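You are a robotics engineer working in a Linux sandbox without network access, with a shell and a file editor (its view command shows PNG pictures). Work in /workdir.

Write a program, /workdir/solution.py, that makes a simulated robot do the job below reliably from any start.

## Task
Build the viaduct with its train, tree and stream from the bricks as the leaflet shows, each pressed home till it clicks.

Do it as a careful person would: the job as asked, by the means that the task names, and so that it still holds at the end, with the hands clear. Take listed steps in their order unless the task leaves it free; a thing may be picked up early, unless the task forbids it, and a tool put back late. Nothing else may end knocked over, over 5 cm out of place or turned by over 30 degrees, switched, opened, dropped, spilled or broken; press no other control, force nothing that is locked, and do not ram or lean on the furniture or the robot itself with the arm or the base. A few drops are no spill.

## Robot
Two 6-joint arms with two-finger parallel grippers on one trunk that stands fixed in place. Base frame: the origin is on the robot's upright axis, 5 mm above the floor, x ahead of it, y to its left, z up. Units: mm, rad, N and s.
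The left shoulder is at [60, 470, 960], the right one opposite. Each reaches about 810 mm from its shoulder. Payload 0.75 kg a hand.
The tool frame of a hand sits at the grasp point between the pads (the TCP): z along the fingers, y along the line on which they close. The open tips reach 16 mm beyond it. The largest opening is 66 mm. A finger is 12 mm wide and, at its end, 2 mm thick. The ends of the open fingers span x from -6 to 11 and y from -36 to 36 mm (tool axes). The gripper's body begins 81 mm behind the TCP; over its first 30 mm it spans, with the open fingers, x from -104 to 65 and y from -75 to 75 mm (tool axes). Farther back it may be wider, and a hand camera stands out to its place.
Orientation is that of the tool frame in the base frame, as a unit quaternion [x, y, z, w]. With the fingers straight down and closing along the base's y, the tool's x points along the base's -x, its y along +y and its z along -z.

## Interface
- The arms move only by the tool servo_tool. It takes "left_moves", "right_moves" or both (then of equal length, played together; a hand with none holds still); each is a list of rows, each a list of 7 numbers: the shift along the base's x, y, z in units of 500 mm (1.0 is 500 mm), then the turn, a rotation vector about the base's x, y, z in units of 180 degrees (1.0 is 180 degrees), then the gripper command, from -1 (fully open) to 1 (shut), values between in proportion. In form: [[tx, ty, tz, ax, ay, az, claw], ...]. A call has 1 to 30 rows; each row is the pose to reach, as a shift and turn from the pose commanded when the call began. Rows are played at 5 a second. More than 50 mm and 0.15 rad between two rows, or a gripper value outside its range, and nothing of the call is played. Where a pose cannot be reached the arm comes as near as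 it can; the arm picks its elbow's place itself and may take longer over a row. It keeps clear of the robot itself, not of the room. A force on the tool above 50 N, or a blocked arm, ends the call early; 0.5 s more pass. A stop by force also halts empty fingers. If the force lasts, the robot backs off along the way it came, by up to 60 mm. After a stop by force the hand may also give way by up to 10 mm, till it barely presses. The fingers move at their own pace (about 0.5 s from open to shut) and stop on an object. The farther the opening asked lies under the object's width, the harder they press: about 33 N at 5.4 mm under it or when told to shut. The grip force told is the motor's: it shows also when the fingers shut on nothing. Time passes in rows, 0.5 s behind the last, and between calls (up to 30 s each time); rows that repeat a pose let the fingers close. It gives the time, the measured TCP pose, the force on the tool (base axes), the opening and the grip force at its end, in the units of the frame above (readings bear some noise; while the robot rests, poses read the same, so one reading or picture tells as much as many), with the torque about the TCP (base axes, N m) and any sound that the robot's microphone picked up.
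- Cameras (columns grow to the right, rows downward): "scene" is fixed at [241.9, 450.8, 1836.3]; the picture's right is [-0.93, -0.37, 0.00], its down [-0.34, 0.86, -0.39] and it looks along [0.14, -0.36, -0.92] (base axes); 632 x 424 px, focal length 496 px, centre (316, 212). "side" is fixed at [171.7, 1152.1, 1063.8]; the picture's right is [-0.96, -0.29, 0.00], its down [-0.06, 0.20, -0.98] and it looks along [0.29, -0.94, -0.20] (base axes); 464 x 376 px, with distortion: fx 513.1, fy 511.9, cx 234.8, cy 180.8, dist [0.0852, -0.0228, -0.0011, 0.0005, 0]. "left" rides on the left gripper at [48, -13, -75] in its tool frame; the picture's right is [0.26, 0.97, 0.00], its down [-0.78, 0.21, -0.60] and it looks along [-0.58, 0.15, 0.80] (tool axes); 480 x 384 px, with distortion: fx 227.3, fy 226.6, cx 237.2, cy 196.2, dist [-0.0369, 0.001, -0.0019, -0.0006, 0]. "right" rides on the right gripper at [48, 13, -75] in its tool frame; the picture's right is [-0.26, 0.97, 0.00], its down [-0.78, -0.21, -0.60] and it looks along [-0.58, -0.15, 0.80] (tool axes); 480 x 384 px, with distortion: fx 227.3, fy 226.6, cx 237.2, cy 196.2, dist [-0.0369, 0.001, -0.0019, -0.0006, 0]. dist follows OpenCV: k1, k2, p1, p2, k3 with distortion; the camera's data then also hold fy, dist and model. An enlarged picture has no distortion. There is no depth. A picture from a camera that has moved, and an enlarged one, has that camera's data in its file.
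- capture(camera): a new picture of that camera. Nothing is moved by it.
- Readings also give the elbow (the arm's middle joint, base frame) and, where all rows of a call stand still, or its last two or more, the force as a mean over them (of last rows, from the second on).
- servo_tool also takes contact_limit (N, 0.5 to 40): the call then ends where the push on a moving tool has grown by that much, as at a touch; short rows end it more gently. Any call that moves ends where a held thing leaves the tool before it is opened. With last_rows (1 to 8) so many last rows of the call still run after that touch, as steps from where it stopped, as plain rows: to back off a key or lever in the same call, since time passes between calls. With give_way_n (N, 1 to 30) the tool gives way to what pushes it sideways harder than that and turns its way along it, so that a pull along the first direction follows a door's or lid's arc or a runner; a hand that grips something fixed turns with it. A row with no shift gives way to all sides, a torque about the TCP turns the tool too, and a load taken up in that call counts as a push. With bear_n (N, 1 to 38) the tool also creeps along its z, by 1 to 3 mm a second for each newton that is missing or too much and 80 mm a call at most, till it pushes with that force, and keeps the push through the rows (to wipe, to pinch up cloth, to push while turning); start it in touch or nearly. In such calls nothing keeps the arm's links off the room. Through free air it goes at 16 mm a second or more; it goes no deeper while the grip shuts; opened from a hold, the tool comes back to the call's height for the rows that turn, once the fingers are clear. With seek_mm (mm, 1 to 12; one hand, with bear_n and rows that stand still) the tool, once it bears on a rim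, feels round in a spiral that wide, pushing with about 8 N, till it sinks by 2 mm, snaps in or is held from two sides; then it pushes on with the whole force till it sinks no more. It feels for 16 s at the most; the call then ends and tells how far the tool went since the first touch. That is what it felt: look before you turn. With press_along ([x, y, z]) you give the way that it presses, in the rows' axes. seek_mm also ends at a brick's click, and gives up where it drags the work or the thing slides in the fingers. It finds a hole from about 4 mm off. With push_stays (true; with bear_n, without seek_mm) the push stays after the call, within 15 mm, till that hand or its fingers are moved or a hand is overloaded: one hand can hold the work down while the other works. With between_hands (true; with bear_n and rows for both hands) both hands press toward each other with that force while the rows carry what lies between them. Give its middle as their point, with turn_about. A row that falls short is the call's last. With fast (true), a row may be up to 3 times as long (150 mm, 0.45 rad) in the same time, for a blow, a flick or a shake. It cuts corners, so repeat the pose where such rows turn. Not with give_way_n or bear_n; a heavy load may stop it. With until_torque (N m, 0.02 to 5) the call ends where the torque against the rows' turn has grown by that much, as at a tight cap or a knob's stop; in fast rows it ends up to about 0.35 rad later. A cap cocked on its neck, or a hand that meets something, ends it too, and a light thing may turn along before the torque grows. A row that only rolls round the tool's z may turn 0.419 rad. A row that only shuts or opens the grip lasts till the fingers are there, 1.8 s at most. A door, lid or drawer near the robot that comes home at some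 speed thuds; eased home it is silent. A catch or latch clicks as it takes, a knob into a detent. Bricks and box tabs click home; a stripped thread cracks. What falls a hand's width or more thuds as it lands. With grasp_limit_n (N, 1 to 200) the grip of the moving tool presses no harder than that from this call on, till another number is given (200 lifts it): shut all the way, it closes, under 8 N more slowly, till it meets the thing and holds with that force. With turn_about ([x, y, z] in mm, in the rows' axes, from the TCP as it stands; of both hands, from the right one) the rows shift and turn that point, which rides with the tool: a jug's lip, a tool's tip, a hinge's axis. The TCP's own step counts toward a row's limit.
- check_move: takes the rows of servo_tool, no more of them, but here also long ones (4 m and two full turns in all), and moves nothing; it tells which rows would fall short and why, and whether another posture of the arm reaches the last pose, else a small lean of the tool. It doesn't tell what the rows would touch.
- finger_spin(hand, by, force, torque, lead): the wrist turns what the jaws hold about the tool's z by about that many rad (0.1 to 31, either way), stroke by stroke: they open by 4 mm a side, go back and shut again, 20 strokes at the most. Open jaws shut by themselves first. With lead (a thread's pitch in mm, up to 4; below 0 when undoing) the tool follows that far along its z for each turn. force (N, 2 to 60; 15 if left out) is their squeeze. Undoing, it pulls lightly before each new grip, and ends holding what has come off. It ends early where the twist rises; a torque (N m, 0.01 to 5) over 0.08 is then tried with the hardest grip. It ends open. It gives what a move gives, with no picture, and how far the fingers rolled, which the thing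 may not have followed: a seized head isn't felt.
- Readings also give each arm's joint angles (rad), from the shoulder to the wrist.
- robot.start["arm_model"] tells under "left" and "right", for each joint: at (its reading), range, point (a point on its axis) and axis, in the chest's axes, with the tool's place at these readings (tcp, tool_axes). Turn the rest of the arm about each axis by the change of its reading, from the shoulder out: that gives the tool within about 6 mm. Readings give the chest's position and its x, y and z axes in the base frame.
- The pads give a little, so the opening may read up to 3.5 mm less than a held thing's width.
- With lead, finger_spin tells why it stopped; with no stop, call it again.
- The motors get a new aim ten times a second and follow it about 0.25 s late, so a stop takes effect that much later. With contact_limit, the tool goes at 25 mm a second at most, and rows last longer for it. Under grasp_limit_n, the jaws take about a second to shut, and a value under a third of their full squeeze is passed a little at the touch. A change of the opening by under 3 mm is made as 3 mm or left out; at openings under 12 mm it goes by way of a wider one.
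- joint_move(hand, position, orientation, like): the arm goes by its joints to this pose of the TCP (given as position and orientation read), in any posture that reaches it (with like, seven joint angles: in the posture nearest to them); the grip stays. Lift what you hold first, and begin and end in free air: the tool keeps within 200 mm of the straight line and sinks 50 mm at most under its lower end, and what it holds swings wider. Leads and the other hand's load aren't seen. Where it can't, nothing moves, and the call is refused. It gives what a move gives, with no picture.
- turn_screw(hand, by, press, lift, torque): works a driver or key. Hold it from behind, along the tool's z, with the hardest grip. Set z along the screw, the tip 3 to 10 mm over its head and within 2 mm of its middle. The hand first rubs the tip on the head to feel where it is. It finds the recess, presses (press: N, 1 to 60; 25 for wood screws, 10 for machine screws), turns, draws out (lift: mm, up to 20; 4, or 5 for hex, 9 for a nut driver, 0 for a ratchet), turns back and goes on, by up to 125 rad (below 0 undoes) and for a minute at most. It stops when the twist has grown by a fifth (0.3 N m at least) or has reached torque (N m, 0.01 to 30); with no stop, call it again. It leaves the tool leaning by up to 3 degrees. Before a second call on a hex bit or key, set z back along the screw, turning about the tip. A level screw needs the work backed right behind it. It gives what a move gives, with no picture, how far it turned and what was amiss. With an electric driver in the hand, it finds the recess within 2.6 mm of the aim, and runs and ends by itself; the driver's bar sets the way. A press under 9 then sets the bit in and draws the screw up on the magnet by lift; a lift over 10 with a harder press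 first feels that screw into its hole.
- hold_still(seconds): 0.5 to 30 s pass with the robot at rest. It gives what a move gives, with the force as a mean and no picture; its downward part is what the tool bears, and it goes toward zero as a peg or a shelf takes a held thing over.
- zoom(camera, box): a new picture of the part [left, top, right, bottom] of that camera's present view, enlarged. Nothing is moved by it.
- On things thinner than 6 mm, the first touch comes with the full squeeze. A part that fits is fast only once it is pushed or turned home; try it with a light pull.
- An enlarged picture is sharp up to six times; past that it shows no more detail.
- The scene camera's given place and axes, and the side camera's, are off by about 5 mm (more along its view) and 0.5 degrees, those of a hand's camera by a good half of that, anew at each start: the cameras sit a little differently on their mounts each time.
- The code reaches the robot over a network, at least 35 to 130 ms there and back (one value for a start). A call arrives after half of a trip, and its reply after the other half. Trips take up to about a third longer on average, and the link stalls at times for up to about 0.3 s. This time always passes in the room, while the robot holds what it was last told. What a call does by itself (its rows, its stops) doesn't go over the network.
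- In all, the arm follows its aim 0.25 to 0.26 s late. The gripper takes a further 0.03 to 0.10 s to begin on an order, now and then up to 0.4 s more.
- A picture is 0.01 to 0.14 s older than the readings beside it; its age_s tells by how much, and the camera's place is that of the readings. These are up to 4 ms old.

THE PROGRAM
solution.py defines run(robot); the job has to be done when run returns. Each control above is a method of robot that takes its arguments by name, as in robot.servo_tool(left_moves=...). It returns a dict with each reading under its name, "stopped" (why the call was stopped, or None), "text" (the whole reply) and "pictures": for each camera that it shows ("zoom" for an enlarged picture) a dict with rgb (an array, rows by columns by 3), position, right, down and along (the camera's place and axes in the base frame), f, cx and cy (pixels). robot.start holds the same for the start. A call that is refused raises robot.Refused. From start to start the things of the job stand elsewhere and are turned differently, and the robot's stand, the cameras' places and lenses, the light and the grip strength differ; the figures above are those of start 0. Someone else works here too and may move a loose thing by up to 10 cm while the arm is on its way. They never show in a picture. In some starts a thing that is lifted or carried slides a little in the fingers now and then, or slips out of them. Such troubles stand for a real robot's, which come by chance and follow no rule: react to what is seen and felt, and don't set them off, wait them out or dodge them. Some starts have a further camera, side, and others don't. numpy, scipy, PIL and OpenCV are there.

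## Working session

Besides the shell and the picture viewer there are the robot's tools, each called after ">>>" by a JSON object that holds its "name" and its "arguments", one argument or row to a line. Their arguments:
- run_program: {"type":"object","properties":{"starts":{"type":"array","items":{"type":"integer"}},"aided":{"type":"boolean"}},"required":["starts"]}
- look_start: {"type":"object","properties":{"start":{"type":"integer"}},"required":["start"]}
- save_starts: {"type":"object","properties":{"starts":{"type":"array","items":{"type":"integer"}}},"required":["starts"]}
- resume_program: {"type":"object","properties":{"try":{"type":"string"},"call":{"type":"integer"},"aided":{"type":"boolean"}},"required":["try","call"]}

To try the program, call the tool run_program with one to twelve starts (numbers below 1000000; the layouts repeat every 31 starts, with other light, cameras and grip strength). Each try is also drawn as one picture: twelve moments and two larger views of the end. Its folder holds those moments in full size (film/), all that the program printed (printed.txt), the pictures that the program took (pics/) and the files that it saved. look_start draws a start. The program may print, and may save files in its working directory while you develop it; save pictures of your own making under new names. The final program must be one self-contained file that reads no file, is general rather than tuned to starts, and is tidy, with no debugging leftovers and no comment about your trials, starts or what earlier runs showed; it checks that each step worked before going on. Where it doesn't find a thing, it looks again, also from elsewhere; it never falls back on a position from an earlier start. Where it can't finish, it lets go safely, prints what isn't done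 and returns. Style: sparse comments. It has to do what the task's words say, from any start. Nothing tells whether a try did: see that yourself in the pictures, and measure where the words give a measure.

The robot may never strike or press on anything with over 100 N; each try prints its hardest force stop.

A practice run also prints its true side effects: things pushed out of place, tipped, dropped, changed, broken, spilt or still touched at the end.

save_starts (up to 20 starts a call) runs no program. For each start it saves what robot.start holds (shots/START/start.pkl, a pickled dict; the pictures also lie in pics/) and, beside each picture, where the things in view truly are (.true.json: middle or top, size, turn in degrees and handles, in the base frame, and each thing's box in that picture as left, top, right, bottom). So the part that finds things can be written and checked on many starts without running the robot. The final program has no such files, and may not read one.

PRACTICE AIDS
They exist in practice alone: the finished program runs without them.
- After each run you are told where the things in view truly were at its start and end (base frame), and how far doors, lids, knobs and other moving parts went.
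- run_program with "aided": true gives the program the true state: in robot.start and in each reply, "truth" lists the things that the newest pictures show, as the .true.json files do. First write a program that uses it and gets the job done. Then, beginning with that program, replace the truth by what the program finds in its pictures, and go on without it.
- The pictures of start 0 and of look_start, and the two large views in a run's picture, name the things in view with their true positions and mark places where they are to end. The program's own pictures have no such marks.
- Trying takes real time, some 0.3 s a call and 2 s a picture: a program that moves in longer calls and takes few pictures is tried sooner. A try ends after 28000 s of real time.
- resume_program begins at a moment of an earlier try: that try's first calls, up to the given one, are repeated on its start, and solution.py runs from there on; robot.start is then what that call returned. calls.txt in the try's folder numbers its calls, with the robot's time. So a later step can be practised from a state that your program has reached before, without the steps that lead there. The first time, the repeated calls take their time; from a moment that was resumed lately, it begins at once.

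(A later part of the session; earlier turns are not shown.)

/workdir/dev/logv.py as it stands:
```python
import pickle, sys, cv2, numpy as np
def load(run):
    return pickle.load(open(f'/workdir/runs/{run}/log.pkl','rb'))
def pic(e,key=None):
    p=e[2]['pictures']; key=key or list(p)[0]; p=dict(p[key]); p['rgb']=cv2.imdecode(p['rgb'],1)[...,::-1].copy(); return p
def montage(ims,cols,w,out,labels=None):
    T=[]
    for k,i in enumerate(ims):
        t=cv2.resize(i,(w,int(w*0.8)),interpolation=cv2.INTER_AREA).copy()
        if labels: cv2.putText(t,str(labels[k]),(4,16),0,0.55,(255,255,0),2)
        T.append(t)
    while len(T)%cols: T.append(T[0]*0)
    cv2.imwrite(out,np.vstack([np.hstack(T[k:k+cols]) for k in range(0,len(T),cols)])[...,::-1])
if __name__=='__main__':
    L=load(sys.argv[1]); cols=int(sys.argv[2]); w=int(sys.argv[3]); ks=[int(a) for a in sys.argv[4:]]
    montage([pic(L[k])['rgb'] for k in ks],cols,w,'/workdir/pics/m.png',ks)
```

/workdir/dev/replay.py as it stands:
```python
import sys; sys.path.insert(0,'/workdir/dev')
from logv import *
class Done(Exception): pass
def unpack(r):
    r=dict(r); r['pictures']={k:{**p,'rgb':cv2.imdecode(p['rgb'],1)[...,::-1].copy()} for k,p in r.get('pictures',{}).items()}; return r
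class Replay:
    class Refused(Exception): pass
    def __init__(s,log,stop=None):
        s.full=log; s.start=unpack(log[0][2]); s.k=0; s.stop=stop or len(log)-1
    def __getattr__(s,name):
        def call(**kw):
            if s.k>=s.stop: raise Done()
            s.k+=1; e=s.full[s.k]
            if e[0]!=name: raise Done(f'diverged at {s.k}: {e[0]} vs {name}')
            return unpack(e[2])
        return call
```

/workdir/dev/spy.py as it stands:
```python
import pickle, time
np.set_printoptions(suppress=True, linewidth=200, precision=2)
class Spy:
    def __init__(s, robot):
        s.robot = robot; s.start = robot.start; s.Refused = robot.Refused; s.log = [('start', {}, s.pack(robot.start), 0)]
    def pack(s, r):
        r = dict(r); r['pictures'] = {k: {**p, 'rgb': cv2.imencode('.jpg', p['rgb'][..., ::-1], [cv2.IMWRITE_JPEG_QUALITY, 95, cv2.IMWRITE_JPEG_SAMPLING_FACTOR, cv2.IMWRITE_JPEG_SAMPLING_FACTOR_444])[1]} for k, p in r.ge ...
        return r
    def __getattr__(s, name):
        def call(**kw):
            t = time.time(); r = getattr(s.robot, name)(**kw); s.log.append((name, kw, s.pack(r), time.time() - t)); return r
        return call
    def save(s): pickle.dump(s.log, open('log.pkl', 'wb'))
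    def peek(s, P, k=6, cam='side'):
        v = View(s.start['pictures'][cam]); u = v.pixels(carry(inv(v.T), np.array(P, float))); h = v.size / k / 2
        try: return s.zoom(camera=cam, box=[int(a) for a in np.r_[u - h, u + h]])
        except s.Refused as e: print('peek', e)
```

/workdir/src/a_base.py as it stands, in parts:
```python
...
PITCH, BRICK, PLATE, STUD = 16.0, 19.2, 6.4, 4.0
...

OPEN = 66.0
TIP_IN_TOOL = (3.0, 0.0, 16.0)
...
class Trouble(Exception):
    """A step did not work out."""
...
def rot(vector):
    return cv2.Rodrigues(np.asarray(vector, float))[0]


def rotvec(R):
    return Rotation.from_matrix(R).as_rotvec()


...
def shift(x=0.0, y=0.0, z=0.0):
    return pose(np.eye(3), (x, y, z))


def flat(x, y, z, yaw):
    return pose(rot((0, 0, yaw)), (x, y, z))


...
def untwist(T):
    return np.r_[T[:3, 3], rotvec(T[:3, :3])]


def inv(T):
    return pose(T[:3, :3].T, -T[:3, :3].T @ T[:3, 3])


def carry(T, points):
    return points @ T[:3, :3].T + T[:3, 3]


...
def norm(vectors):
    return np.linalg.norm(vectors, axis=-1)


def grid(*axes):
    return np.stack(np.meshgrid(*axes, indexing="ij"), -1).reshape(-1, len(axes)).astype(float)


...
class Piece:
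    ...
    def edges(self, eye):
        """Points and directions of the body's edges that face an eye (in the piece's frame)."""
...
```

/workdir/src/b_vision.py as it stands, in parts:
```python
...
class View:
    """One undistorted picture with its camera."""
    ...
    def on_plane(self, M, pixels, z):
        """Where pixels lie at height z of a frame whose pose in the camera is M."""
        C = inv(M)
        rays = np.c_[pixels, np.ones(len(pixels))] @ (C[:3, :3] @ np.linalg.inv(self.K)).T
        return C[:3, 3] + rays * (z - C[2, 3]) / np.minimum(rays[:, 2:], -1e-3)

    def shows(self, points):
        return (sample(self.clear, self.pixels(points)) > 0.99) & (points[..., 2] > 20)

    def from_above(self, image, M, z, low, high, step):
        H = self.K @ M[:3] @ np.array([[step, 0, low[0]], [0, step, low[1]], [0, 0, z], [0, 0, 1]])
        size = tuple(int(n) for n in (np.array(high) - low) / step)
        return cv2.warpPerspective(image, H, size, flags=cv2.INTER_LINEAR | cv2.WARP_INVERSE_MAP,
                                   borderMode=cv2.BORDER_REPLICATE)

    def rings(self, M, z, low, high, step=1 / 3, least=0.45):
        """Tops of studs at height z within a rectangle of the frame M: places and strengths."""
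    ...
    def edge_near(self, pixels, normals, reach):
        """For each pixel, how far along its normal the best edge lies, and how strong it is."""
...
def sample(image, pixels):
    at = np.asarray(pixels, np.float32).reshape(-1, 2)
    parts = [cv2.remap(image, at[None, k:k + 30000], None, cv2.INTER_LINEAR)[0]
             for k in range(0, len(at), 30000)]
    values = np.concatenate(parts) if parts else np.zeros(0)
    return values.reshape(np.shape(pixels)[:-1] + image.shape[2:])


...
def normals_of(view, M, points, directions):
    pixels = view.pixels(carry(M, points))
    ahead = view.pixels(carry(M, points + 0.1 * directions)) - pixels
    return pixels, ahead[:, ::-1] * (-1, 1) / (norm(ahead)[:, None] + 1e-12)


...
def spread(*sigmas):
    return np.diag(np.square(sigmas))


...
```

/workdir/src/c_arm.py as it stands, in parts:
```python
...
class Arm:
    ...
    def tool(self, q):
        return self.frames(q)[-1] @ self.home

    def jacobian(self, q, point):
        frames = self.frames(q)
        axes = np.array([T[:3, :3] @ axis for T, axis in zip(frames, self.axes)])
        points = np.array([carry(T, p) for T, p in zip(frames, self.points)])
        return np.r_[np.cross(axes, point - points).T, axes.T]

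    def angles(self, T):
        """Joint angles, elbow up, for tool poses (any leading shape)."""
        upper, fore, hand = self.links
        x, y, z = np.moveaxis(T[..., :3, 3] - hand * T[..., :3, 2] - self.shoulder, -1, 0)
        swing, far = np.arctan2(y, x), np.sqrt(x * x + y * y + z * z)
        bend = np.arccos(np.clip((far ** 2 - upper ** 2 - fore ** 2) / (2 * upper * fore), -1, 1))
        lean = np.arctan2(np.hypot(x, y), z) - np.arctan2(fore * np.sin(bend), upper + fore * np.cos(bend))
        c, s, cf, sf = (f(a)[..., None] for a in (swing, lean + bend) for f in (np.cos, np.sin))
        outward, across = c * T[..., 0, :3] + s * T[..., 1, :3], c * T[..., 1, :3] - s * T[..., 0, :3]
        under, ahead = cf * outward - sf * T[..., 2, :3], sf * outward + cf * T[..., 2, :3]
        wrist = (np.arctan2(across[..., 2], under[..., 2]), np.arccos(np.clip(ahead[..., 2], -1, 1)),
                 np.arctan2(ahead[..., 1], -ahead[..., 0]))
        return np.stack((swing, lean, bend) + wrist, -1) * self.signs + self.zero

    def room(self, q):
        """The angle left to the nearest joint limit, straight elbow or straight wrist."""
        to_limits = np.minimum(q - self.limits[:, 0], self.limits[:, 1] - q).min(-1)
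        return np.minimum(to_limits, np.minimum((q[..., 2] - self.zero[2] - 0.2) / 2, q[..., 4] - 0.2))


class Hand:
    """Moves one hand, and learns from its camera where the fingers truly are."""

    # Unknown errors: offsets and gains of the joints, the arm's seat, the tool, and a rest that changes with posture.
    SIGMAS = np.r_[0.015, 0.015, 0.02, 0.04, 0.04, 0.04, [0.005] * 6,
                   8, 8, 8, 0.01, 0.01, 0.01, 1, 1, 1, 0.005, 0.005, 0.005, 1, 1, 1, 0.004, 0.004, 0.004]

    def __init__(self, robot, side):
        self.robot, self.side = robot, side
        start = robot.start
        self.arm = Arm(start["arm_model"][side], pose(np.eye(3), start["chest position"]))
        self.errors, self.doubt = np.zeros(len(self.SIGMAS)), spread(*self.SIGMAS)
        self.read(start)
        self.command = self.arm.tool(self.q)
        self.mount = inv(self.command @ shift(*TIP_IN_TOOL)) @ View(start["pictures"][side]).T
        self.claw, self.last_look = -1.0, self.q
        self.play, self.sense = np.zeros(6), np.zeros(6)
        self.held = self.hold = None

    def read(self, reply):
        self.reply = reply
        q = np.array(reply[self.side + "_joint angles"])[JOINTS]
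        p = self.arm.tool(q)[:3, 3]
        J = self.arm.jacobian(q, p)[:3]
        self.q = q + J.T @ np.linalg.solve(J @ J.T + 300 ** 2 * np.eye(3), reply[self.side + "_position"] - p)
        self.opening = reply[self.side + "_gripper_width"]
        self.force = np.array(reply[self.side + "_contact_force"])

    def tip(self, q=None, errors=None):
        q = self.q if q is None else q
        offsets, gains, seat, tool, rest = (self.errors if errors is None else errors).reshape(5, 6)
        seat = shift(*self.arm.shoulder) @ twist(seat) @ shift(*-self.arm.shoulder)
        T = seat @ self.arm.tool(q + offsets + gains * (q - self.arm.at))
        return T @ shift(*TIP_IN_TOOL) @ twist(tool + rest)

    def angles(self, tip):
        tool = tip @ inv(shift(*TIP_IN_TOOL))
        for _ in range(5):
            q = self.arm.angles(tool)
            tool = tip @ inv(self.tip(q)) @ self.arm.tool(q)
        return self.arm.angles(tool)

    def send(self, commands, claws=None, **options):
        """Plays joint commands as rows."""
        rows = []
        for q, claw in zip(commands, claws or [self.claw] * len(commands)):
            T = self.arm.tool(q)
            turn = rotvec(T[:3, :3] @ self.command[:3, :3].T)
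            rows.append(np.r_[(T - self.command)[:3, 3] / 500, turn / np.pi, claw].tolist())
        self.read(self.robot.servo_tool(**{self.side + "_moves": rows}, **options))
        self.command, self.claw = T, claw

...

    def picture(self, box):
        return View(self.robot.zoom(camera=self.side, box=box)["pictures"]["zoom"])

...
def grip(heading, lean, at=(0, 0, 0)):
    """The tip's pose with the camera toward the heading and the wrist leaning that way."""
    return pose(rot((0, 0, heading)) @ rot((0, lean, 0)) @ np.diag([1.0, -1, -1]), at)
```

View /workdir/pics/m.png

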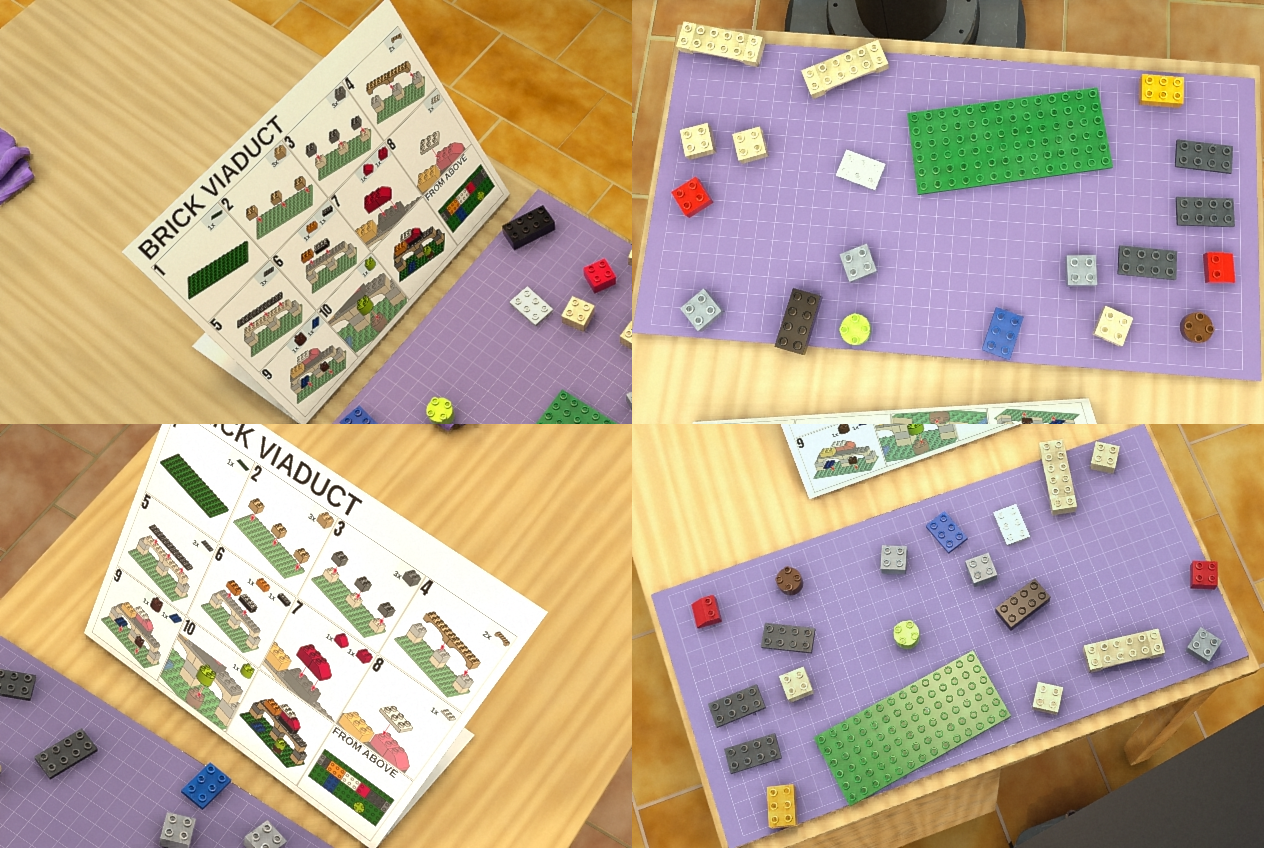

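View /workdir/pics/m2.png

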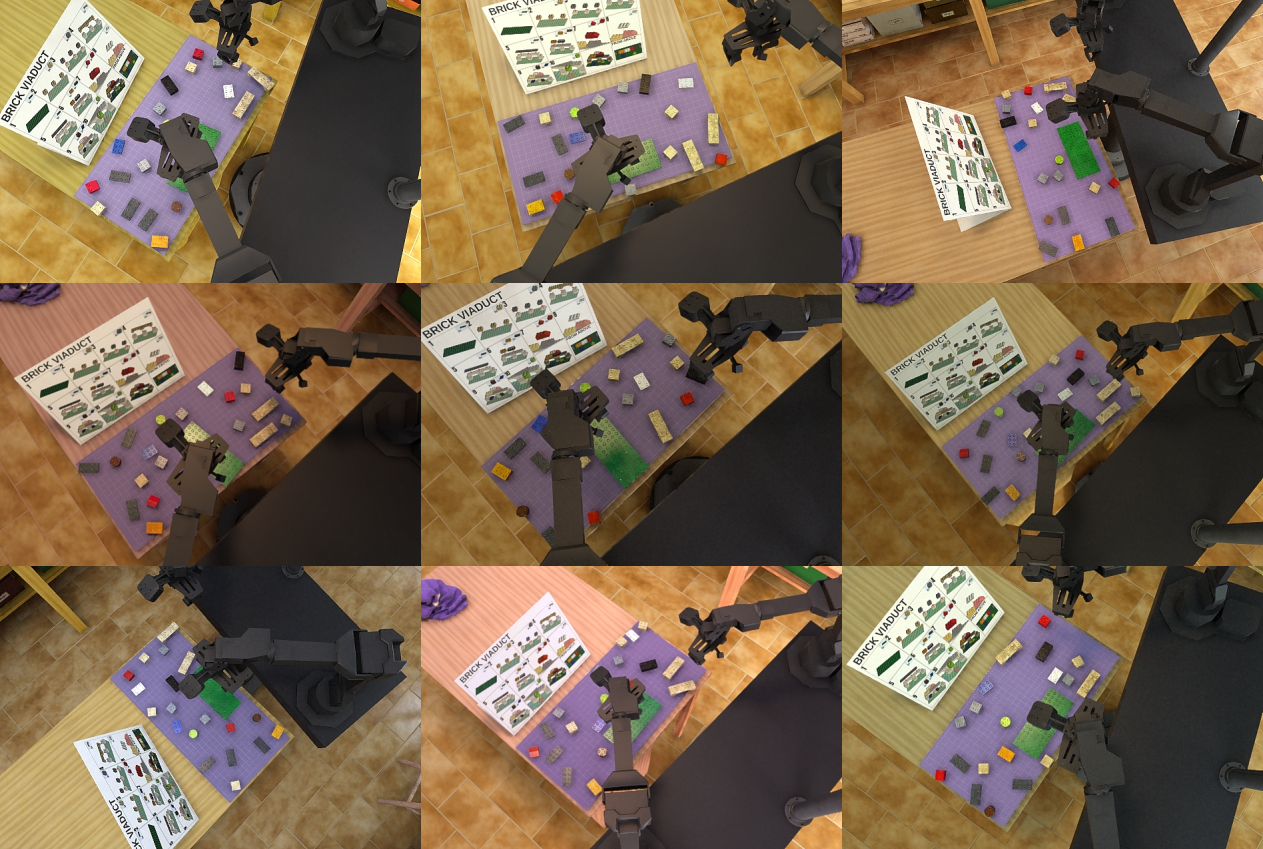

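```bash
cd /workdir && cat > dev/lib.py <<'EOF'
import sys,pickle,json,glob; sys.path.insert(0,'/workdir/dev')
for f in sorted(glob.glob('/workdir/src/*.py')): exec(compile(open(f).read(),f,'exec'))
np.set_printoptions(suppress=True,precision=2,linewidth=200)
def start(n): return pickle.load(open(f'/workdir/shots/{n}/start.pkl','rb'))
def things(n): return json.load(open(f'/workdir/shots/{n}/pics/000_scene.true.json'))['things']
EOF
cat > /tmp/t3.py <<'EOF'
exec(open('/workdir/dev/lib.py').read())
P=np.array([start(n)['pictures']['scene']['position'] for n in range(31)]); print(P.min(0),P.max(0)); print(sorted(P[:,0].round()))
for s in ('left','right'):
    P=np.array([start(n)[s+'_position'] for n in range(31)]); print(P.min(0),P.max(0))
h=Hand(type('R',(),{'start':start(3)}),'left'); print(h.arm.limits.T,h.arm.zero,h.arm.signs)
# slab: rectify at trial height, several views
ims=[]
for z in (800,840):
  row=[]
  for n in (9,22,4,26):
    v=View(start(n)['pictures']['scene']); im=v.from_above(v.rgb,inv(v.T),z,(0,-700),(300,700),2.).copy()
    im=np.clip(im*1.6,0,255).astype(np.uint8)
    for x in (100,150,200): im[::6,x//2]=(0,255,255)
    row.append(im)
  ims+=row
cv2.imwrite('/workdir/pics/m.png',np.hstack(ims)[...,::-1])
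from replay import *
L=load('009_start3'); R=pickle.load(open('/workdir/runs/009_start3/rec.pkl','rb'))
X=[];Y=[]
for e,r in zip(L[2:],R):
    J=h.arm.jacobian(r[2],h.arm.tool(r[2])[:3,3]); w=np.r_[e[2]['left_contact_force'],np.array(e[2]['left_torque'])*1e3]
    Y.append(-J.T@w/1e3); X.append(r[1]-r[2])
X=np.array(X);Y=np.array(Y)
for j in range(6): a=np.polyfit(X[:,j],Y[:,j],1); print(j,a,np.corrcoef(X[:,j],Y[:,j])[0,1].round(2),Y[:,j].min().round(2),Y[:,j].max().round(2))
EOF
python3 /tmp/t3.py
```

```text
[ -59.4    3.6 1715.9] [ 657.4  542.8 2111.6]
[np.float64(-59.0), np.float64(21.0), np.float64(65.0), np.float64(80.0), np.float64(89.0), np.float64(119.0), np.float64(140.0), np.float64(145.0), np.float64(185.0), np.float64(198.0), np.float64(213.0), np.float64(222.0), np.float64(227.0), np.float64(242.0), np.float64(246.0), np.float64(258.0), np.float64(270.0), np.float64(277.0), np.float64(292.0), np.float64(299.0), np.float64(309.0), np.float64(330.0), np.float64(343.0), np.float64(365.0), np.float64(382.0), np.float64(495.0), np.float64(515.0), np.float64(544.0), np.float64(586.0), np.float64(651.0), np.float64(657.0)]
[280.2   4.7 965.4] [ 425.7  721.4 1074.5]
[ 272.9 -317.5  967.4] [ 452.7   -1.4 1080.2]
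[[-3.05 -1.82  0.03 -3.05 -1.83 -3.05]
 [ 3.05  1.22  3.11  3.05  2.2   3.05]] [-0.  -0.2  0.2  0.   0.  -0. ] [-1.  1.  1. -1.  1. -1.]
0 [13.63 -0.  ] 0.11 -0.58 0.62
1 [-1.18 -0.24] -0.03 -1.16 1.51
2 [165.24   1.26] 0.83 -2.31 2.18
3 [11.39 -0.01] 0.48 -0.3 0.28
4 [-92.84   0.14] -0.55 -1.31 1.38
5 [0.78 0.  ] 0.07 -0.08 0.06
```

View /workdir/pics/m.png

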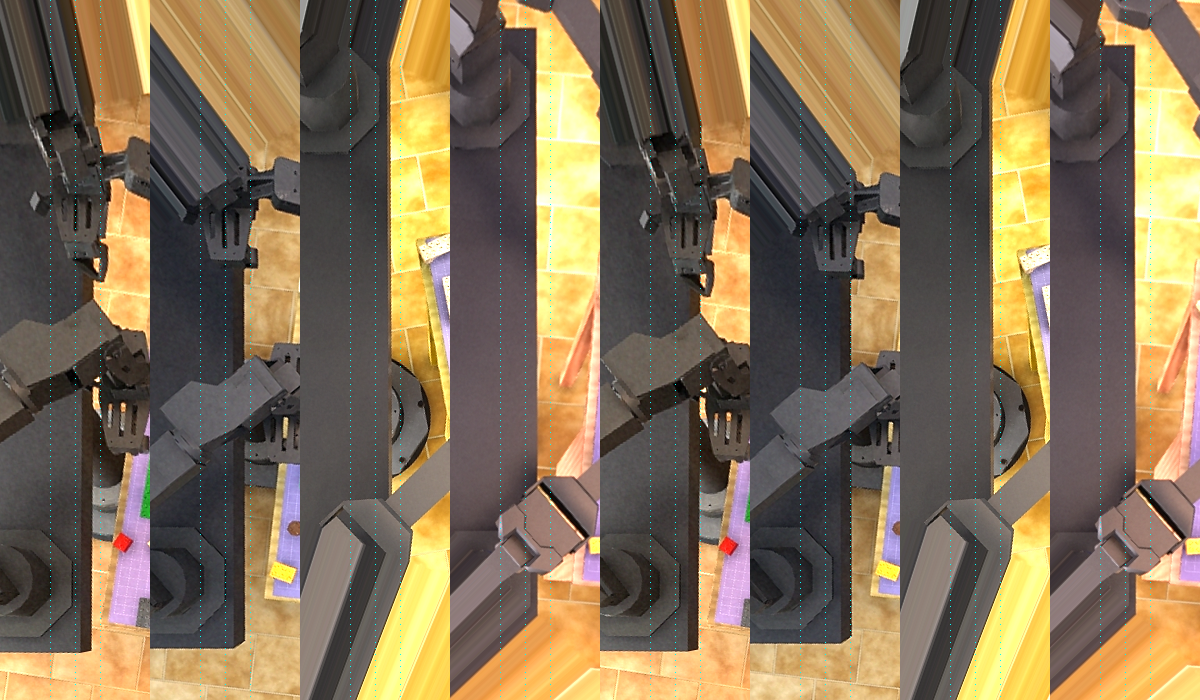

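```bash
cd /workdir
python3 - <<'EOF'
s=open('/workdir/src/c_arm.py').read()
s=s.replace('''        swing, far = np.arctan2(y, x), np.sqrt(x * x + y * y + z * z)
        bend = np.arccos(np.clip((far ** 2 - upper ** 2 - fore ** 2) / (2 * upper * fore), -1, 1))
''','''        swing, far = np.arctan2(y, x), np.sqrt(x * x + y * y + z * z)
        bend = np.arccos(np.clip((far ** 2 - upper ** 2 - fore ** 2) / (2 * upper * fore), -1, np.cos(0.27)))
''')
s=s.replace('''        return np.minimum(to_limits, np.minimum((q[..., 2] - self.zero[2] - 0.2) / 2, q[..., 4] - 0.2))''',
'''        return np.minimum(to_limits, np.minimum((q[..., 2] - self.zero[2] - 0.27) / 2, q[..., 4] - 0.2))''')
a=s.index('        self.play, self.sense = np.zeros(6)'); b=s.index('    def read(self')
s=s[:a]+'''        self.friction = np.c_[[0.0015, 0.012, 0.007, 0.004, 0.004, 0.002], np.full(6, 0.01), np.zeros(6)]
        self.friction_doubt = np.tile(spread(0.003, 0.012, 0.003), (6, 1, 1))
        self.sense, self.trim = np.zeros(6), np.zeros(6)
        self.held = self.hold = None
        self.parked = self.calibrated = False

'''+s[b:]
a=s.index('    def send(self'); b=s.index('    def picture(self')
s=s[:a]+'''    def send(self, commands, claws=None):
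        """Plays joint commands as rows."""
        rows = []
        for q, claw in zip(commands, claws or [self.claw] * len(commands)):
            T = self.arm.tool(q)
            turn = rotvec(T[:3, :3] @ self.command[:3, :3].T)
            rows.append(np.r_[(T - self.command)[:3, 3] / 500, turn / np.pi, claw].tolist())
        self.read(self.robot.servo_tool(**{self.side + "_moves": rows}))
        self.command, self.claw, self.parked = T, claw, False
        if self.reply["stopped"]:
            self.command = self.arm.tool(self.q)
            raise Trouble(self.reply["stopped"])

    def take_command(self):
        """Sets the commanded pose outright, since rows only tell changes to it."""
        T = shift(z=10) @ self.arm.tool(self.q)
        try:
            self.read(self.robot.joint_move(hand=self.side, position=T[:3, 3].tolist(),
                                            orientation=Rotation.from_matrix(T[:3, :3]).as_quat().tolist(),
                                            like=np.insert(self.q, 2, 0).tolist()))
            self.command = T
        except self.robot.Refused:
            pass

    def loads(self, q):
        """What holds each joint back: friction against its last motion, weight, and a steady rest."""
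        return np.c_[self.sense, self.arm.jacobian(q, self.arm.tool(q)[:3, 3])[2] / 400, np.ones(6)]

    def follow(self, path):
        """Leads each joint along the path by as much as it is held back."""
        commands, before = [], self.q
        for q in path:
            self.sense = np.clip(self.sense + (q - before) / 0.002, -1, 1)
            commands.append(q + self.trim + (self.loads(q) * self.friction).sum(1))
            before = q
        commands = self.divided([self.arm.angles(self.command)] + commands, 49, 0.148)
        for k in range(0, len(commands), 30):
            self.send(commands[k:k + 30])

    def divided(self, stops, stride, turn):
        path = []
        for start, end in zip(stops, stops[1:]):
            poses = [self.arm.tool(start + (end - start) * t) for t in np.linspace(0, 1, 5)]
            steps = np.array([untwist(inv(a) @ b) for a, b in zip(poses, poses[1:])])
            count = int(4 * max(norm(steps[:, :3]).max() / stride, norm(steps[:, 3:]).max() / turn)) + 1
            path += [start + (end - start) * (k + 1) / count for k in range(count)]
        return path

    def swing(self, *stops):
        """Goes through joint postures in free air, eases into the last and notes the lag left there."""
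        path = [self.q] + self.divided((self.q,) + stops, 42, 0.135)
        last = path[-1] - path[-2]
        self.trim = np.zeros(6)
        self.follow(path[1:-1] + [path[-1] - part * last for part in (0.35, 0.08, 0)])
        loads = self.loads(self.q)
        surprise = self.arm.angles(self.command) - self.q - (loads * self.friction).sum(1)
        pull = np.einsum("jab,jb->ja", self.friction_doubt, loads)
        gain = pull / ((pull * loads).sum(1, keepdims=True) + 0.004 ** 2)
        self.friction += gain * np.clip(surprise, -0.03, 0.03)[:, None]
        self.friction_doubt += spread(0.0001, 0.0005, 0.0002) - gain[:, :, None] * pull[:, None]

    def open_to(self, opening):
        self.send([self.arm.angles(self.command)], [float(np.clip(1 - 2 * opening / OPEN, -1, 1))])

'''+s[b:]
s=s.replace("8, 8, 8, 0.01, 0.01, 0.01,","8, 8, 10, 0.01, 0.01, 0.01,")
open('/workdir/src/c_arm.py','w').write(s)
s=open('/workdir/src/b_vision.py').read()
s=s.replace('''    def shows(self, points):''','''    def box(self, middle, zoom):
        """The part of the picture round a pixel that is enlarged so many times."""
        size = self.size / zoom
        corner = np.clip(middle - size / 2, 0, self.size - size)
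        return [int(round(edge)) for edge in np.r_[corner, corner + size]]

    def shows(self, points):''')
open('/workdir/src/b_vision.py','w').write(s)
EOF
cat > src/d_survey.py <<'EOF'
# ---------------------------------------------------------------- finding the pieces

class Cluster:
    """Stud tops on one square lattice, as seen from an eye and projected on a level plane."""

    def __init__(self, points, strengths, yaw, eye):
        self.points, self.strengths, self.yaw, self.eye = points, strengths, yaw, eye
        local = (points - points[norm(points - points.mean(0)).argmin()]) @ rot((0, 0, yaw))[:, :2]
        pitch = np.median(cKDTree(local).query(local, 2)[0][:, 1])
        self.cells = np.round(local / pitch)
        self.cells -= self.cells.min(0)

    def at_height(self, z):
        return self.eye + (self.points - self.eye) * (z - self.eye[2]) / (self.points[0, 2] - self.eye[2])

    def fit(self, z):
        """The frame of the first cell if the studs lie at height z, and their true height by their spacing."""
        seen, cells = self.at_height(z) @ (1, 1j, 0), self.cells @ (PITCH, 1j * PITCH)
        arms = cells - cells.mean()
        factor = (seen * arms.conj()).sum() / (np.abs(arms) ** 2).sum()
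        origin = seen.mean() - cells.mean() * factor / abs(factor)
        return flat(origin.real, origin.imag, z, np.angle(factor)), self.eye[2] + (z - self.eye[2]) / abs(factor)

    def placements(self, piece, floor):
        """All poses of a piece standing on the floor that put some of its studs on this lattice."""
        frame = self.fit(floor + piece.top)[0]
        for quarter in range(4):
            turn = flat(0, 0, 0, quarter * np.pi / 2)
            studs = carry(turn, piece.studs)
            slack = np.round(self.cells.max(0) - np.ptp(studs[:, :2], axis=0) / PITCH)
            for cell in grid(*[np.arange(min(n, 0), max(n, 0) + 1) for n in slack]):
                yield frame @ shift(*(np.r_[cell * PITCH, 0] - studs.min(0))) @ turn

    def agreement(self, piece):
        """Studs found less studs missing or left over."""
        studs = carry(piece.T, piece.studs)
        on_piece = cKDTree(studs).query(self.at_height(studs[0, 2]))[0] < 5
        return np.where(on_piece, 1, -1) @ self.strengths - 0.6 * (len(studs) - on_piece.sum())


def clusters_of(points, strengths, eye, tolerance):
    if len(points) < 2:
        return []
    pairs = cKDTree(points).query_pairs(PITCH * (1 + tolerance), output_type="ndarray")
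    links = (points[pairs[:, 1]] - points[pairs[:, 0]]) @ (1, 1j, 0)
    keep = np.abs(links) > PITCH * (1 - tolerance)
    for _ in range(2):
        pairs, links = pairs[keep], links[keep]
        joined = np.zeros((len(points),) * 2, bool)
        joined[tuple(pairs.T)] = True
        count, labels = connected_components(joined, directed=False)
        fourfold, means = np.exp(4j * np.angle(links)), np.zeros(count, complex)
        np.add.at(means, labels[pairs[:, 0]], fourfold * strengths[pairs].prod(1))
        keep = np.abs(np.angle(fourfold * means[labels[pairs[:, 0]]].conj())) < 6 * tolerance
    return [Cluster(points[labels == k], strengths[labels == k], np.angle(means[k]) / 4, eye)
            for k in np.flatnonzero(means)]


def gather_rings(views, z):
    """The stud tops near height z in pictures from one place, without doubles."""
    points, strengths = [], []
    for view in views:
        corners = view.on_plane(inv(view.T), grid((0, view.size[0]), (0, view.size[1])), z)[:, :2]
        low, high = np.maximum(corners.min(0), WORKSPACE[0]), np.minimum(corners.max(0), WORKSPACE[1])
        found = view.rings(inv(view.T), z, low, np.maximum(high, low + 50), step=0.45, least=0.4)
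        points.append(found[0])
        strengths.append(found[1])
    points, strengths = np.vstack(points), np.concatenate(strengths)
    rivals = cKDTree(points).query_ball_point(points, 6)
    best = [k for k, near in enumerate(rivals) if near[strengths[near].argmax()] == k]
    return points[best], strengths[best]


def colour_of(view, piece):
    middle = piece.studs.mean(0) - (0, 0, STUD / 2)
    reach = np.ptp(piece.studs, axis=0) / 2 + 3
    spots = middle + grid(np.linspace(-1, 1, 7), np.linspace(-1, 1, 7), [0]) * reach
    return np.median(sample(view.log, view.pixels(carry(inv(view.T) @ piece.T, spots))), 0)


def colour_gap(colour, piece):
    difference = colour - np.log(np.array(piece.kind.colour) + 15.0)
    return np.hypot(norm(difference - difference.mean()) / 0.15, difference.mean() / 0.3)


def outline_strength(views, piece):
    view = min(views, key=lambda v: np.abs(v.pixels((inv(v.T) @ piece.T)[:3, 3]) / v.size - 0.5).max())
    M = inv(view.T) @ piece.T
    return view.edge_near(*normals_of(view, M, *piece.edges(inv(M)[:3, 3])), 2.0)[1].mean()


def identify(clusters, names, views, overview, tint, table):
    """Gives the names to the clusters that suit them best in studs, height and colour."""
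    costs, pieces = np.full((len(names), len(clusters) + len(names)), 7.0), {}
    for name in set(names):
        for k, cluster in enumerate(clusters):
            options = [Piece(name, T) for T in cluster.placements(Piece(name, None), table)]
            piece = max(options, key=cluster.agreement)
            if piece.kind.shape == "slope":
                options = [p for p in options if cluster.agreement(p) > cluster.agreement(piece) - 1e-6]
                piece = max(options, key=lambda p: outline_strength(views, p))
            top = table + piece.top
            leeway = (cluster.eye[2] - top) * (0.004 + 0.012 / np.sqrt(cluster.cells.var(0).sum() * len(cluster.cells)))
            costs[np.array(names) == name, k] = (
                6 * (1 - cluster.agreement(piece) / cluster.strengths.sum()) + 3 / cluster.strengths.sum()
                + colour_gap(colour_of(overview, piece) - tint, piece)
                + min(abs(cluster.fit(top)[1] - top) / (leeway + 2), 3))
            pieces[name, k] = piece
    return [pieces[names[i], k] for i, k in zip(*linear_sum_assignment(costs)) if k < len(clusters)]


def scene_tiles(robot, overview, z):
    """Enlarged pictures that cover the part of the workspace which the scene camera shows."""
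    M = inv(overview.T)
    spots = carry(M, grid(*[np.arange(low, high + 1, 20) for low, high in zip(*WORKSPACE)], [z]))
    spots = spots[overview.shows(spots)]
    zoom = np.clip(1.6 * np.median(spots[:, 2]) / overview.K[0, 0], 1, 6)
    pixels = overview.pixels(spots)
    step = overview.size / zoom - 8
    cells = np.unique((pixels - pixels.min(0)) // step, axis=0)
    return [View(robot.zoom(camera="scene", box=overview.box(middle, zoom))["pictures"]["zoom"])
            for middle in pixels.min(0) + (cells + 0.5) * step]


EOF
sed -i 's/^OPEN = 66.0/WORKSPACE = np.array([[200.0, -560.0], [780.0, 740.0]])\nOPEN = 66.0/' src/a_base.py
cat > dev/e8.py <<'EOF'
def park(h):
    s=np.sign(h.arm.shoulder[1]); q=h.angles(grip(s*np.pi/2,0,(50,s*250,1010)))
    T=h.tip(); T[2,3]=max(T[2,3],980)
    h.swing(h.angles(T),q)
def dab(h,T,zs,away=0):
    path=[h.angles(shift(z=z)@T) for z in zs]
    d=np.sign(path[0]-path[-1]+1e-3*np.array([1,0,0,1,0,1]))
    path[0]=path[0]+d*away*np.array([.5,0,1,1,1,1])*.01; path[1]=path[1]+d*away*np.array([.5,0,1,1,1,1])*.004
    q=h.q; h.q=path[-1]; h.follow(path); return path[-1]
def run(robot):
  robot=Spy(robot); rec=[]
  try:
    H=[Hand(robot,s) for s in ('left','right')]
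    for h in H: h.take_command(); park(h)
    ov=View(robot.capture(camera='scene')['pictures']['scene']); tr=robot.start['truth']
    tiles=scene_tiles(robot,ov,760)
    P=np.array([t['centre'] for t in tr if 'brick' in t['name'] or 'plate' in t['name']]); z=tr[0]['foot_top_z'][0]
    g=cv2.cvtColor(ov.rgb,cv2.COLOR_RGB2GRAY).astype(np.float32); e=cv2.GaussianBlur(np.abs(g-cv2.GaussianBlur(g,(0,0),1.5))*(ov.rgb.min(2)/255.),(0,0),35)
    j,i=np.unravel_index(e.argmax(),e.shape)
    for d in ((-45,-30),(45,-30),(-45,30),(45,30)): robot.zoom(camera='scene',box=ov.box(np.array([i,j])+np.array(d)*1.6,4.2))
    for h in H:
        d=norm(P[:,:2]-h.arm.shoulder[:2]); c=P[d.argsort()[:4]].mean(0); u=h.arm.shoulder[:2]-c[:2]; u/=norm(u)
        head=np.arctan2(u[1],u[0]); at=c[:2]+u*max(40,norm(c[:2]-h.arm.shoulder[:2])-540)
        h.swing(h.angles(grip(head,0,(*at,z+170))))
        h.picture([100,60,380,284]); h.picture([0,0,480,384]); h.picture([70,0,410,272])
        if h.side=='left':
          rng=np.random.default_rng(int(P[0,0]))
          for V in rng.permutation(5):
            a=head+np.pi+rng.uniform(-.2,.2); r=rng.uniform(380,540); lean=rng.choice([0,0,.3])
            T=grip(head+rng.uniform(-1,1),lean,(*(h.arm.shoulder[:2]+r*np.array([np.cos(a),np.sin(a)])),z+170))
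            T[0,3]=min(T[0,3],470)
            h.swing(h.angles(shift(z=40)@T),h.angles(T)); rec.append((V,-1,untwist(shift(*-T[:3,3])@h.tip()@inv(T)@shift(*T[:3,3])),h.angles(T)-h.q))
            for n in range(8):
                q=dab(h,T,[(6,2.5,0),(6,2.5,0),(6,0),(6,4,2,.7,0),(6,2.5,0)][V],V==4)
                e=untwist(shift(*-T[:3,3])@h.tip()@inv(T)@shift(*T[:3,3])); rec.append((V,n,e,q-h.q))
                if V==1:
                    dz=np.array([.15,.15,.3,.006,.006,.004]); h.trim-=.6*np.linalg.solve(h.arm.jacobian(h.q,T[:3,3]),e-np.clip(e,-dz,dz))
                else: h.trim+=.5*(q-h.q)
        park(h)
    pickle.dump((rec,[h.friction for h in H]),open('rec.pkl','wb'))
  finally: robot.save()
EOF
cat src/a_base.py src/b_vision.py src/c_arm.py src/d_survey.py dev/spy.py dev/e8.py > solution.py; tail -c 300 src/c_arm.py | cat -A | tail -4; python3 -c "import solution"
```

```text
    """The tip's pose with the camera toward the heading and the wrist leaning that way."""$
    return pose(rot((0, 0, heading)) @ rot((0, lean, 0)) @ np.diag([1.0, -1, -1]), at)$
$
$
```

>>> {"name": "run_program", "arguments": {
  "starts": [9,13,15,26],
  "aided": true
}}

```text
start 9: the program ran to its end; ended at 86 s after 76 calls; force stops 0; side effects: none; picture: runs/013_start9/film.png
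truly, at the start (base frame, mm): green base plate middle [333.0, 216.0, 742.0], turned 99.0 degrees; beige two-by-two brick middle [309.0, 379.0, 748.0], turned -132.0 degrees; beige two-by-two brick middle [579.0, -77.0, 748.0], turned -164.0 degrees; beige two-by-two brick middle [491.0, 77.0, 748.0], turned 88.0 degrees; grey two-by-two brick middle [491.0, 308.0, 748.0], turned -41.0 degrees; grey two-by-two brick middle [587.0, -9.0, 748.0], turned 78.0 degrees; grey two-by-two brick middle [432.0, 309.0, 748.0], turned 39.0 degrees; beige two-by-six arch brick middle [367.0, -75.0, 748.0], turned 177.0 degrees; beige two-by-six arch brick middle [304.0, 10.0, 748.0], turned -39.0 degrees; dark grey two-by-four building plate middle [280.0, 524.0, 742.0], turned -82.0 degrees; dark grey two-by-four building plate middle [516.0, 551.0, 742.0], turned -36.0 degrees; dark grey two-by-four building plate middle [440.0, 453.0, 742.0], turned -83.0 degrees; black two-by-four brick middle [588.0, 49.0, 748.0], turned 7.0 degrees; yellow two-by-three brick middle [412.0, 551.0, 748.0], turned -86.0 degrees; red two-by-two brick middle [484.0, -81.0, 748.0], turned -108.0 degrees; red two-by-two sloped brick middle [232.0, 374.0, 748.0], turned -146.0 degrees
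truly, at the end (base frame, mm): green base plate middle [333.0, 216.0, 742.0], turned 99.0 degrees; beige two-by-two brick middle [309.0, 379.0, 748.0], turned -132.0 degrees; beige two-by-two brick middle [579.0, -77.0, 748.0], turned -164.0 degrees; beige two-by-two brick middle [491.0, 77.0, 748.0], turned 88.0 degrees; grey two-by-two brick middle [491.0, 308.0, 748.0], turned -41.0 degrees; grey two-by-two brick middle [587.0, -9.0, 748.0], turned 78.0 degrees; grey two-by-two brick middle [432.0, 309.0, 748.0], turned 39.0 degrees; beige two-by-six arch brick middle [367.0, -75.0, 748.0], turned 177.0 degrees; beige two-by-six arch brick middle [304.0, 10.0, 748.0], turned -39.0 degrees; dark grey two-by-four building plate middle [280.0, 524.0, 742.0], turned -82.0 degrees; dark grey two-by-four building plate middle [516.0, 551.0, 742.0], turned -36.0 degrees; dark grey two-by-four building plate middle [440.0, 453.0, 742.0], turned -83.0 degrees; black two-by-four brick middle [588.0, 49.0, 748.0], turned 7.0 degrees; yellow two-by-three brick middle [412.0, 551.0, 748.0], turned -86.0 degrees; red two-by-two brick middle [484.0, -81.0, 748.0], turned -108.0 degrees; red two-by-two sloped brick middle [232.0, 374.0, 748.0], turned -146.0 degrees

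start 13: the program ran to its end; ended at 87 s after 76 calls; force stops 0; side effects: none; picture: runs/013_start13/film.png
truly, at the start (base frame, mm): green base plate middle [394.0, 6.0, 756.0], turned -173.0 degrees; beige two-by-two brick middle [471.0, 220.0, 762.0], turned 88.0 degrees; beige two-by-two brick middle [300.0, -258.0, 762.0], turned 27.0 degrees; beige two-by-two brick middle [472.0, -237.0, 762.0], turned 132.0 degrees; grey two-by-two brick middle [550.0, -17.0, 762.0], turned 7.0 degrees; grey two-by-two brick middle [393.0, -130.0, 762.0], turned 115.0 degrees; grey two-by-two brick middle [474.0, 137.0, 762.0], turned 20.0 degrees; beige two-by-six arch brick middle [374.0, -234.0, 762.0], turned -93.0 degrees; beige two-by-six arch brick middle [316.0, -167.0, 762.0], turned -95.0 degrees; dark grey two-by-four building plate middle [422.0, 298.0, 756.0], turned 153.0 degrees; dark grey two-by-four building plate middle [609.0, 164.0, 756.0], turned -61.0 degrees; dark grey two-by-four building plate middle [619.0, 319.0, 756.0], turned 47.0 degrees; black two-by-four brick middle [562.0, -296.0, 762.0], turned 130.0 degrees; yellow two-by-three brick middle [336.0, 281.0, 762.0], turned 46.0 degrees; red two-by-two brick middle [488.0, -178.0, 762.0], turned -120.0 degrees; red two-by-two sloped brick middle [399.0, 234.0, 762.0], turned -64.0 degrees
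truly, at the end (base frame, mm): green base plate middle [394.0, 6.0, 756.0], turned -173.0 degrees; beige two-by-two brick middle [471.0, 220.0, 762.0], turned 88.0 degrees; beige two-by-two brick middle [300.0, -258.0, 762.0], turned 27.0 degrees; beige two-by-two brick middle [472.0, -237.0, 762.0], turned 132.0 degrees; grey two-by-two brick middle [550.0, -17.0, 762.0], turned 7.0 degrees; grey two-by-two brick middle [393.0, -130.0, 762.0], turned 115.0 degrees; grey two-by-two brick middle [474.0, 137.0, 762.0], turned 20.0 degrees; beige two-by-six arch brick middle [374.0, -234.0, 762.0], turned -93.0 degrees; beige two-by-six arch brick middle [316.0, -167.0, 762.0], turned -95.0 degrees; dark grey two-by-four building plate middle [422.0, 298.0, 756.0], turned 153.0 degrees; dark grey two-by-four building plate middle [609.0, 164.0, 756.0], turned -61.0 degrees; dark grey two-by-four building plate middle [619.0, 319.0, 756.0], turned 47.0 degrees; black two-by-four brick middle [562.0, -296.0, 762.0], turned 130.0 degrees; yellow two-by-three brick middle [336.0, 281.0, 762.0], turned 46.0 degrees; red two-by-two brick middle [488.0, -178.0, 762.0], turned -120.0 degrees; red two-by-two sloped brick middle [399.0, 234.0, 762.0], turned -64.0 degrees

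start 15: the program ran to its end; ended at 85 s after 76 calls; force stops 0; side effects: none; picture: runs/013_start15/film.png
truly, at the start (base frame, mm): green base plate middle [382.0, 186.0, 738.0], turned -180.0 degrees; beige two-by-two brick middle [408.0, 271.0, 745.0], turned -177.0 degrees; beige two-by-two brick middle [452.0, -134.0, 745.0], turned 91.0 degrees; beige two-by-two brick middle [549.0, 37.0, 745.0], turned -47.0 degrees; grey two-by-two brick middle [463.0, 55.0, 745.0], turned -46.0 degrees; grey two-by-two brick middle [525.0, -168.0, 745.0], turned 106.0 degrees; grey two-by-two brick middle [569.0, 225.0, 745.0], turned -87.0 degrees; beige two-by-six arch brick middle [594.0, -57.0, 745.0], turned 81.0 degrees; beige two-by-six arch brick middle [338.0, 37.0, 745.0], turned -15.0 degrees; dark grey two-by-four building plate middle [484.0, 367.0, 738.0], turned 5.0 degrees; dark grey two-by-four building plate middle [296.0, 472.0, 738.0], turned -1.0 degrees; dark grey two-by-four building plate middle [567.0, 398.0, 738.0], turned 94.0 degrees; black two-by-four brick middle [383.0, -155.0, 745.0], turned -155.0 degrees; yellow two-by-three brick middle [535.0, 466.0, 745.0], turned -161.0 degrees; red two-by-two brick middle [348.0, -81.0, 745.0], turned 166.0 degrees; red two-by-two sloped brick middle [267.0, 348.0, 745.0], turned 63.0 degrees
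truly, at the end (base frame, mm): green base plate middle [382.0, 186.0, 738.0], turned -180.0 degrees; beige two-by-two brick middle [408.0, 271.0, 745.0], turned -177.0 degrees; beige two-by-two brick middle [452.0, -134.0, 745.0], turned 91.0 degrees; beige two-by-two brick middle [549.0, 37.0, 745.0], turned -47.0 degrees; grey two-by-two brick middle [463.0, 55.0, 745.0], turned -46.0 degrees; grey two-by-two brick middle [525.0, -168.0, 745.0], turned 106.0 degrees; grey two-by-two brick middle [569.0, 225.0, 745.0], turned -87.0 degrees; beige two-by-six arch brick middle [594.0, -57.0, 745.0], turned 81.0 degrees; beige two-by-six arch brick middle [338.0, 37.0, 745.0], turned -15.0 degrees; dark grey two-by-four building plate middle [484.0, 367.0, 738.0], turned 5.0 degrees; dark grey two-by-four building plate middle [296.0, 472.0, 738.0], turned -1.0 degrees; dark grey two-by-four building plate middle [567.0, 398.0, 738.0], turned 94.0 degrees; black two-by-four brick middle [383.0, -155.0, 745.0], turned -155.0 degrees; yellow two-by-three brick middle [535.0, 466.0, 745.0], turned -161.0 degrees; red two-by-two brick middle [348.0, -81.0, 745.0], turned 166.0 degrees; red two-by-two sloped brick middle [267.0, 348.0, 745.0], turned 63.0 degrees

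start 26: the program ran to its end; ended at 90 s after 79 calls; force stops 0; side effects: none; picture: runs/013_start26/film.png
truly, at the start (base frame, mm): green base plate middle [390.0, 129.0, 756.0], turned 96.0 degrees; beige two-by-two brick middle [525.0, 304.0, 763.0], turned -102.0 degrees; beige two-by-two brick middle [646.0, -66.0, 763.0], turned 90.0 degrees; beige two-by-two brick middle [638.0, -175.0, 763.0], turned -150.0 degrees; grey two-by-two brick middle [599.0, 300.0, 763.0], turned -80.0 degrees; grey two-by-two brick middle [598.0, 0.0, 763.0], turned -115.0 degrees; grey two-by-two brick middle [619.0, 82.0, 763.0], turned -162.0 degrees; beige two-by-six arch brick middle [427.0, -124.0, 763.0], turned -84.0 degrees; beige two-by-six arch brick middle [349.0, -86.0, 763.0], turned -118.0 degrees; dark grey two-by-four building plate middle [407.0, 434.0, 756.0], turned 137.0 degrees; dark grey two-by-four building plate middle [497.0, 414.0, 756.0], turned -86.0 degrees; dark grey two-by-four building plate middle [583.0, 373.0, 756.0], turned -13.0 degrees; black two-by-four brick middle [502.0, -66.0, 763.0], turned 61.0 degrees; yellow two-by-three brick middle [313.0, 392.0, 763.0], turned 177.0 degrees; red two-by-two brick middle [487.0, 26.0, 763.0], turned -133.0 degrees; red two-by-two sloped brick middle [552.0, 457.0, 763.0], turned 145.0 degrees
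truly, at the end (base frame, mm): green base plate middle [390.0, 129.0, 756.0], turned 96.0 degrees; beige two-by-two brick middle [525.0, 304.0, 763.0], turned -102.0 degrees; beige two-by-two brick middle [646.0, -66.0, 763.0], turned 90.0 degrees; beige two-by-two brick middle [638.0, -175.0, 763.0], turned -150.0 degrees; grey two-by-two brick middle [599.0, 300.0, 763.0], turned -80.0 degrees; grey two-by-two brick middle [598.0, 0.0, 763.0], turned -115.0 degrees; grey two-by-two brick middle [619.0, 82.0, 763.0], turned -162.0 degrees; beige two-by-six arch brick middle [427.0, -124.0, 763.0], turned -84.0 degrees; beige two-by-six arch brick middle [349.0, -86.0, 763.0], turned -118.0 degrees; dark grey two-by-four building plate middle [407.0, 434.0, 756.0], turned 137.0 degrees; dark grey two-by-four building plate middle [497.0, 414.0, 756.0], turned -86.0 degrees; dark grey two-by-four building plate middle [583.0, 373.0, 756.0], turned -13.0 degrees; black two-by-four brick middle [502.0, -66.0, 763.0], turned 61.0 degrees; yellow two-by-three brick middle [313.0, 392.0, 763.0], turned 177.0 degrees; red two-by-two brick middle [487.0, 26.0, 763.0], turned -133.0 degrees; red two-by-two sloped brick middle [552.0, 457.0, 763.0], turned 145.0 degrees
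```

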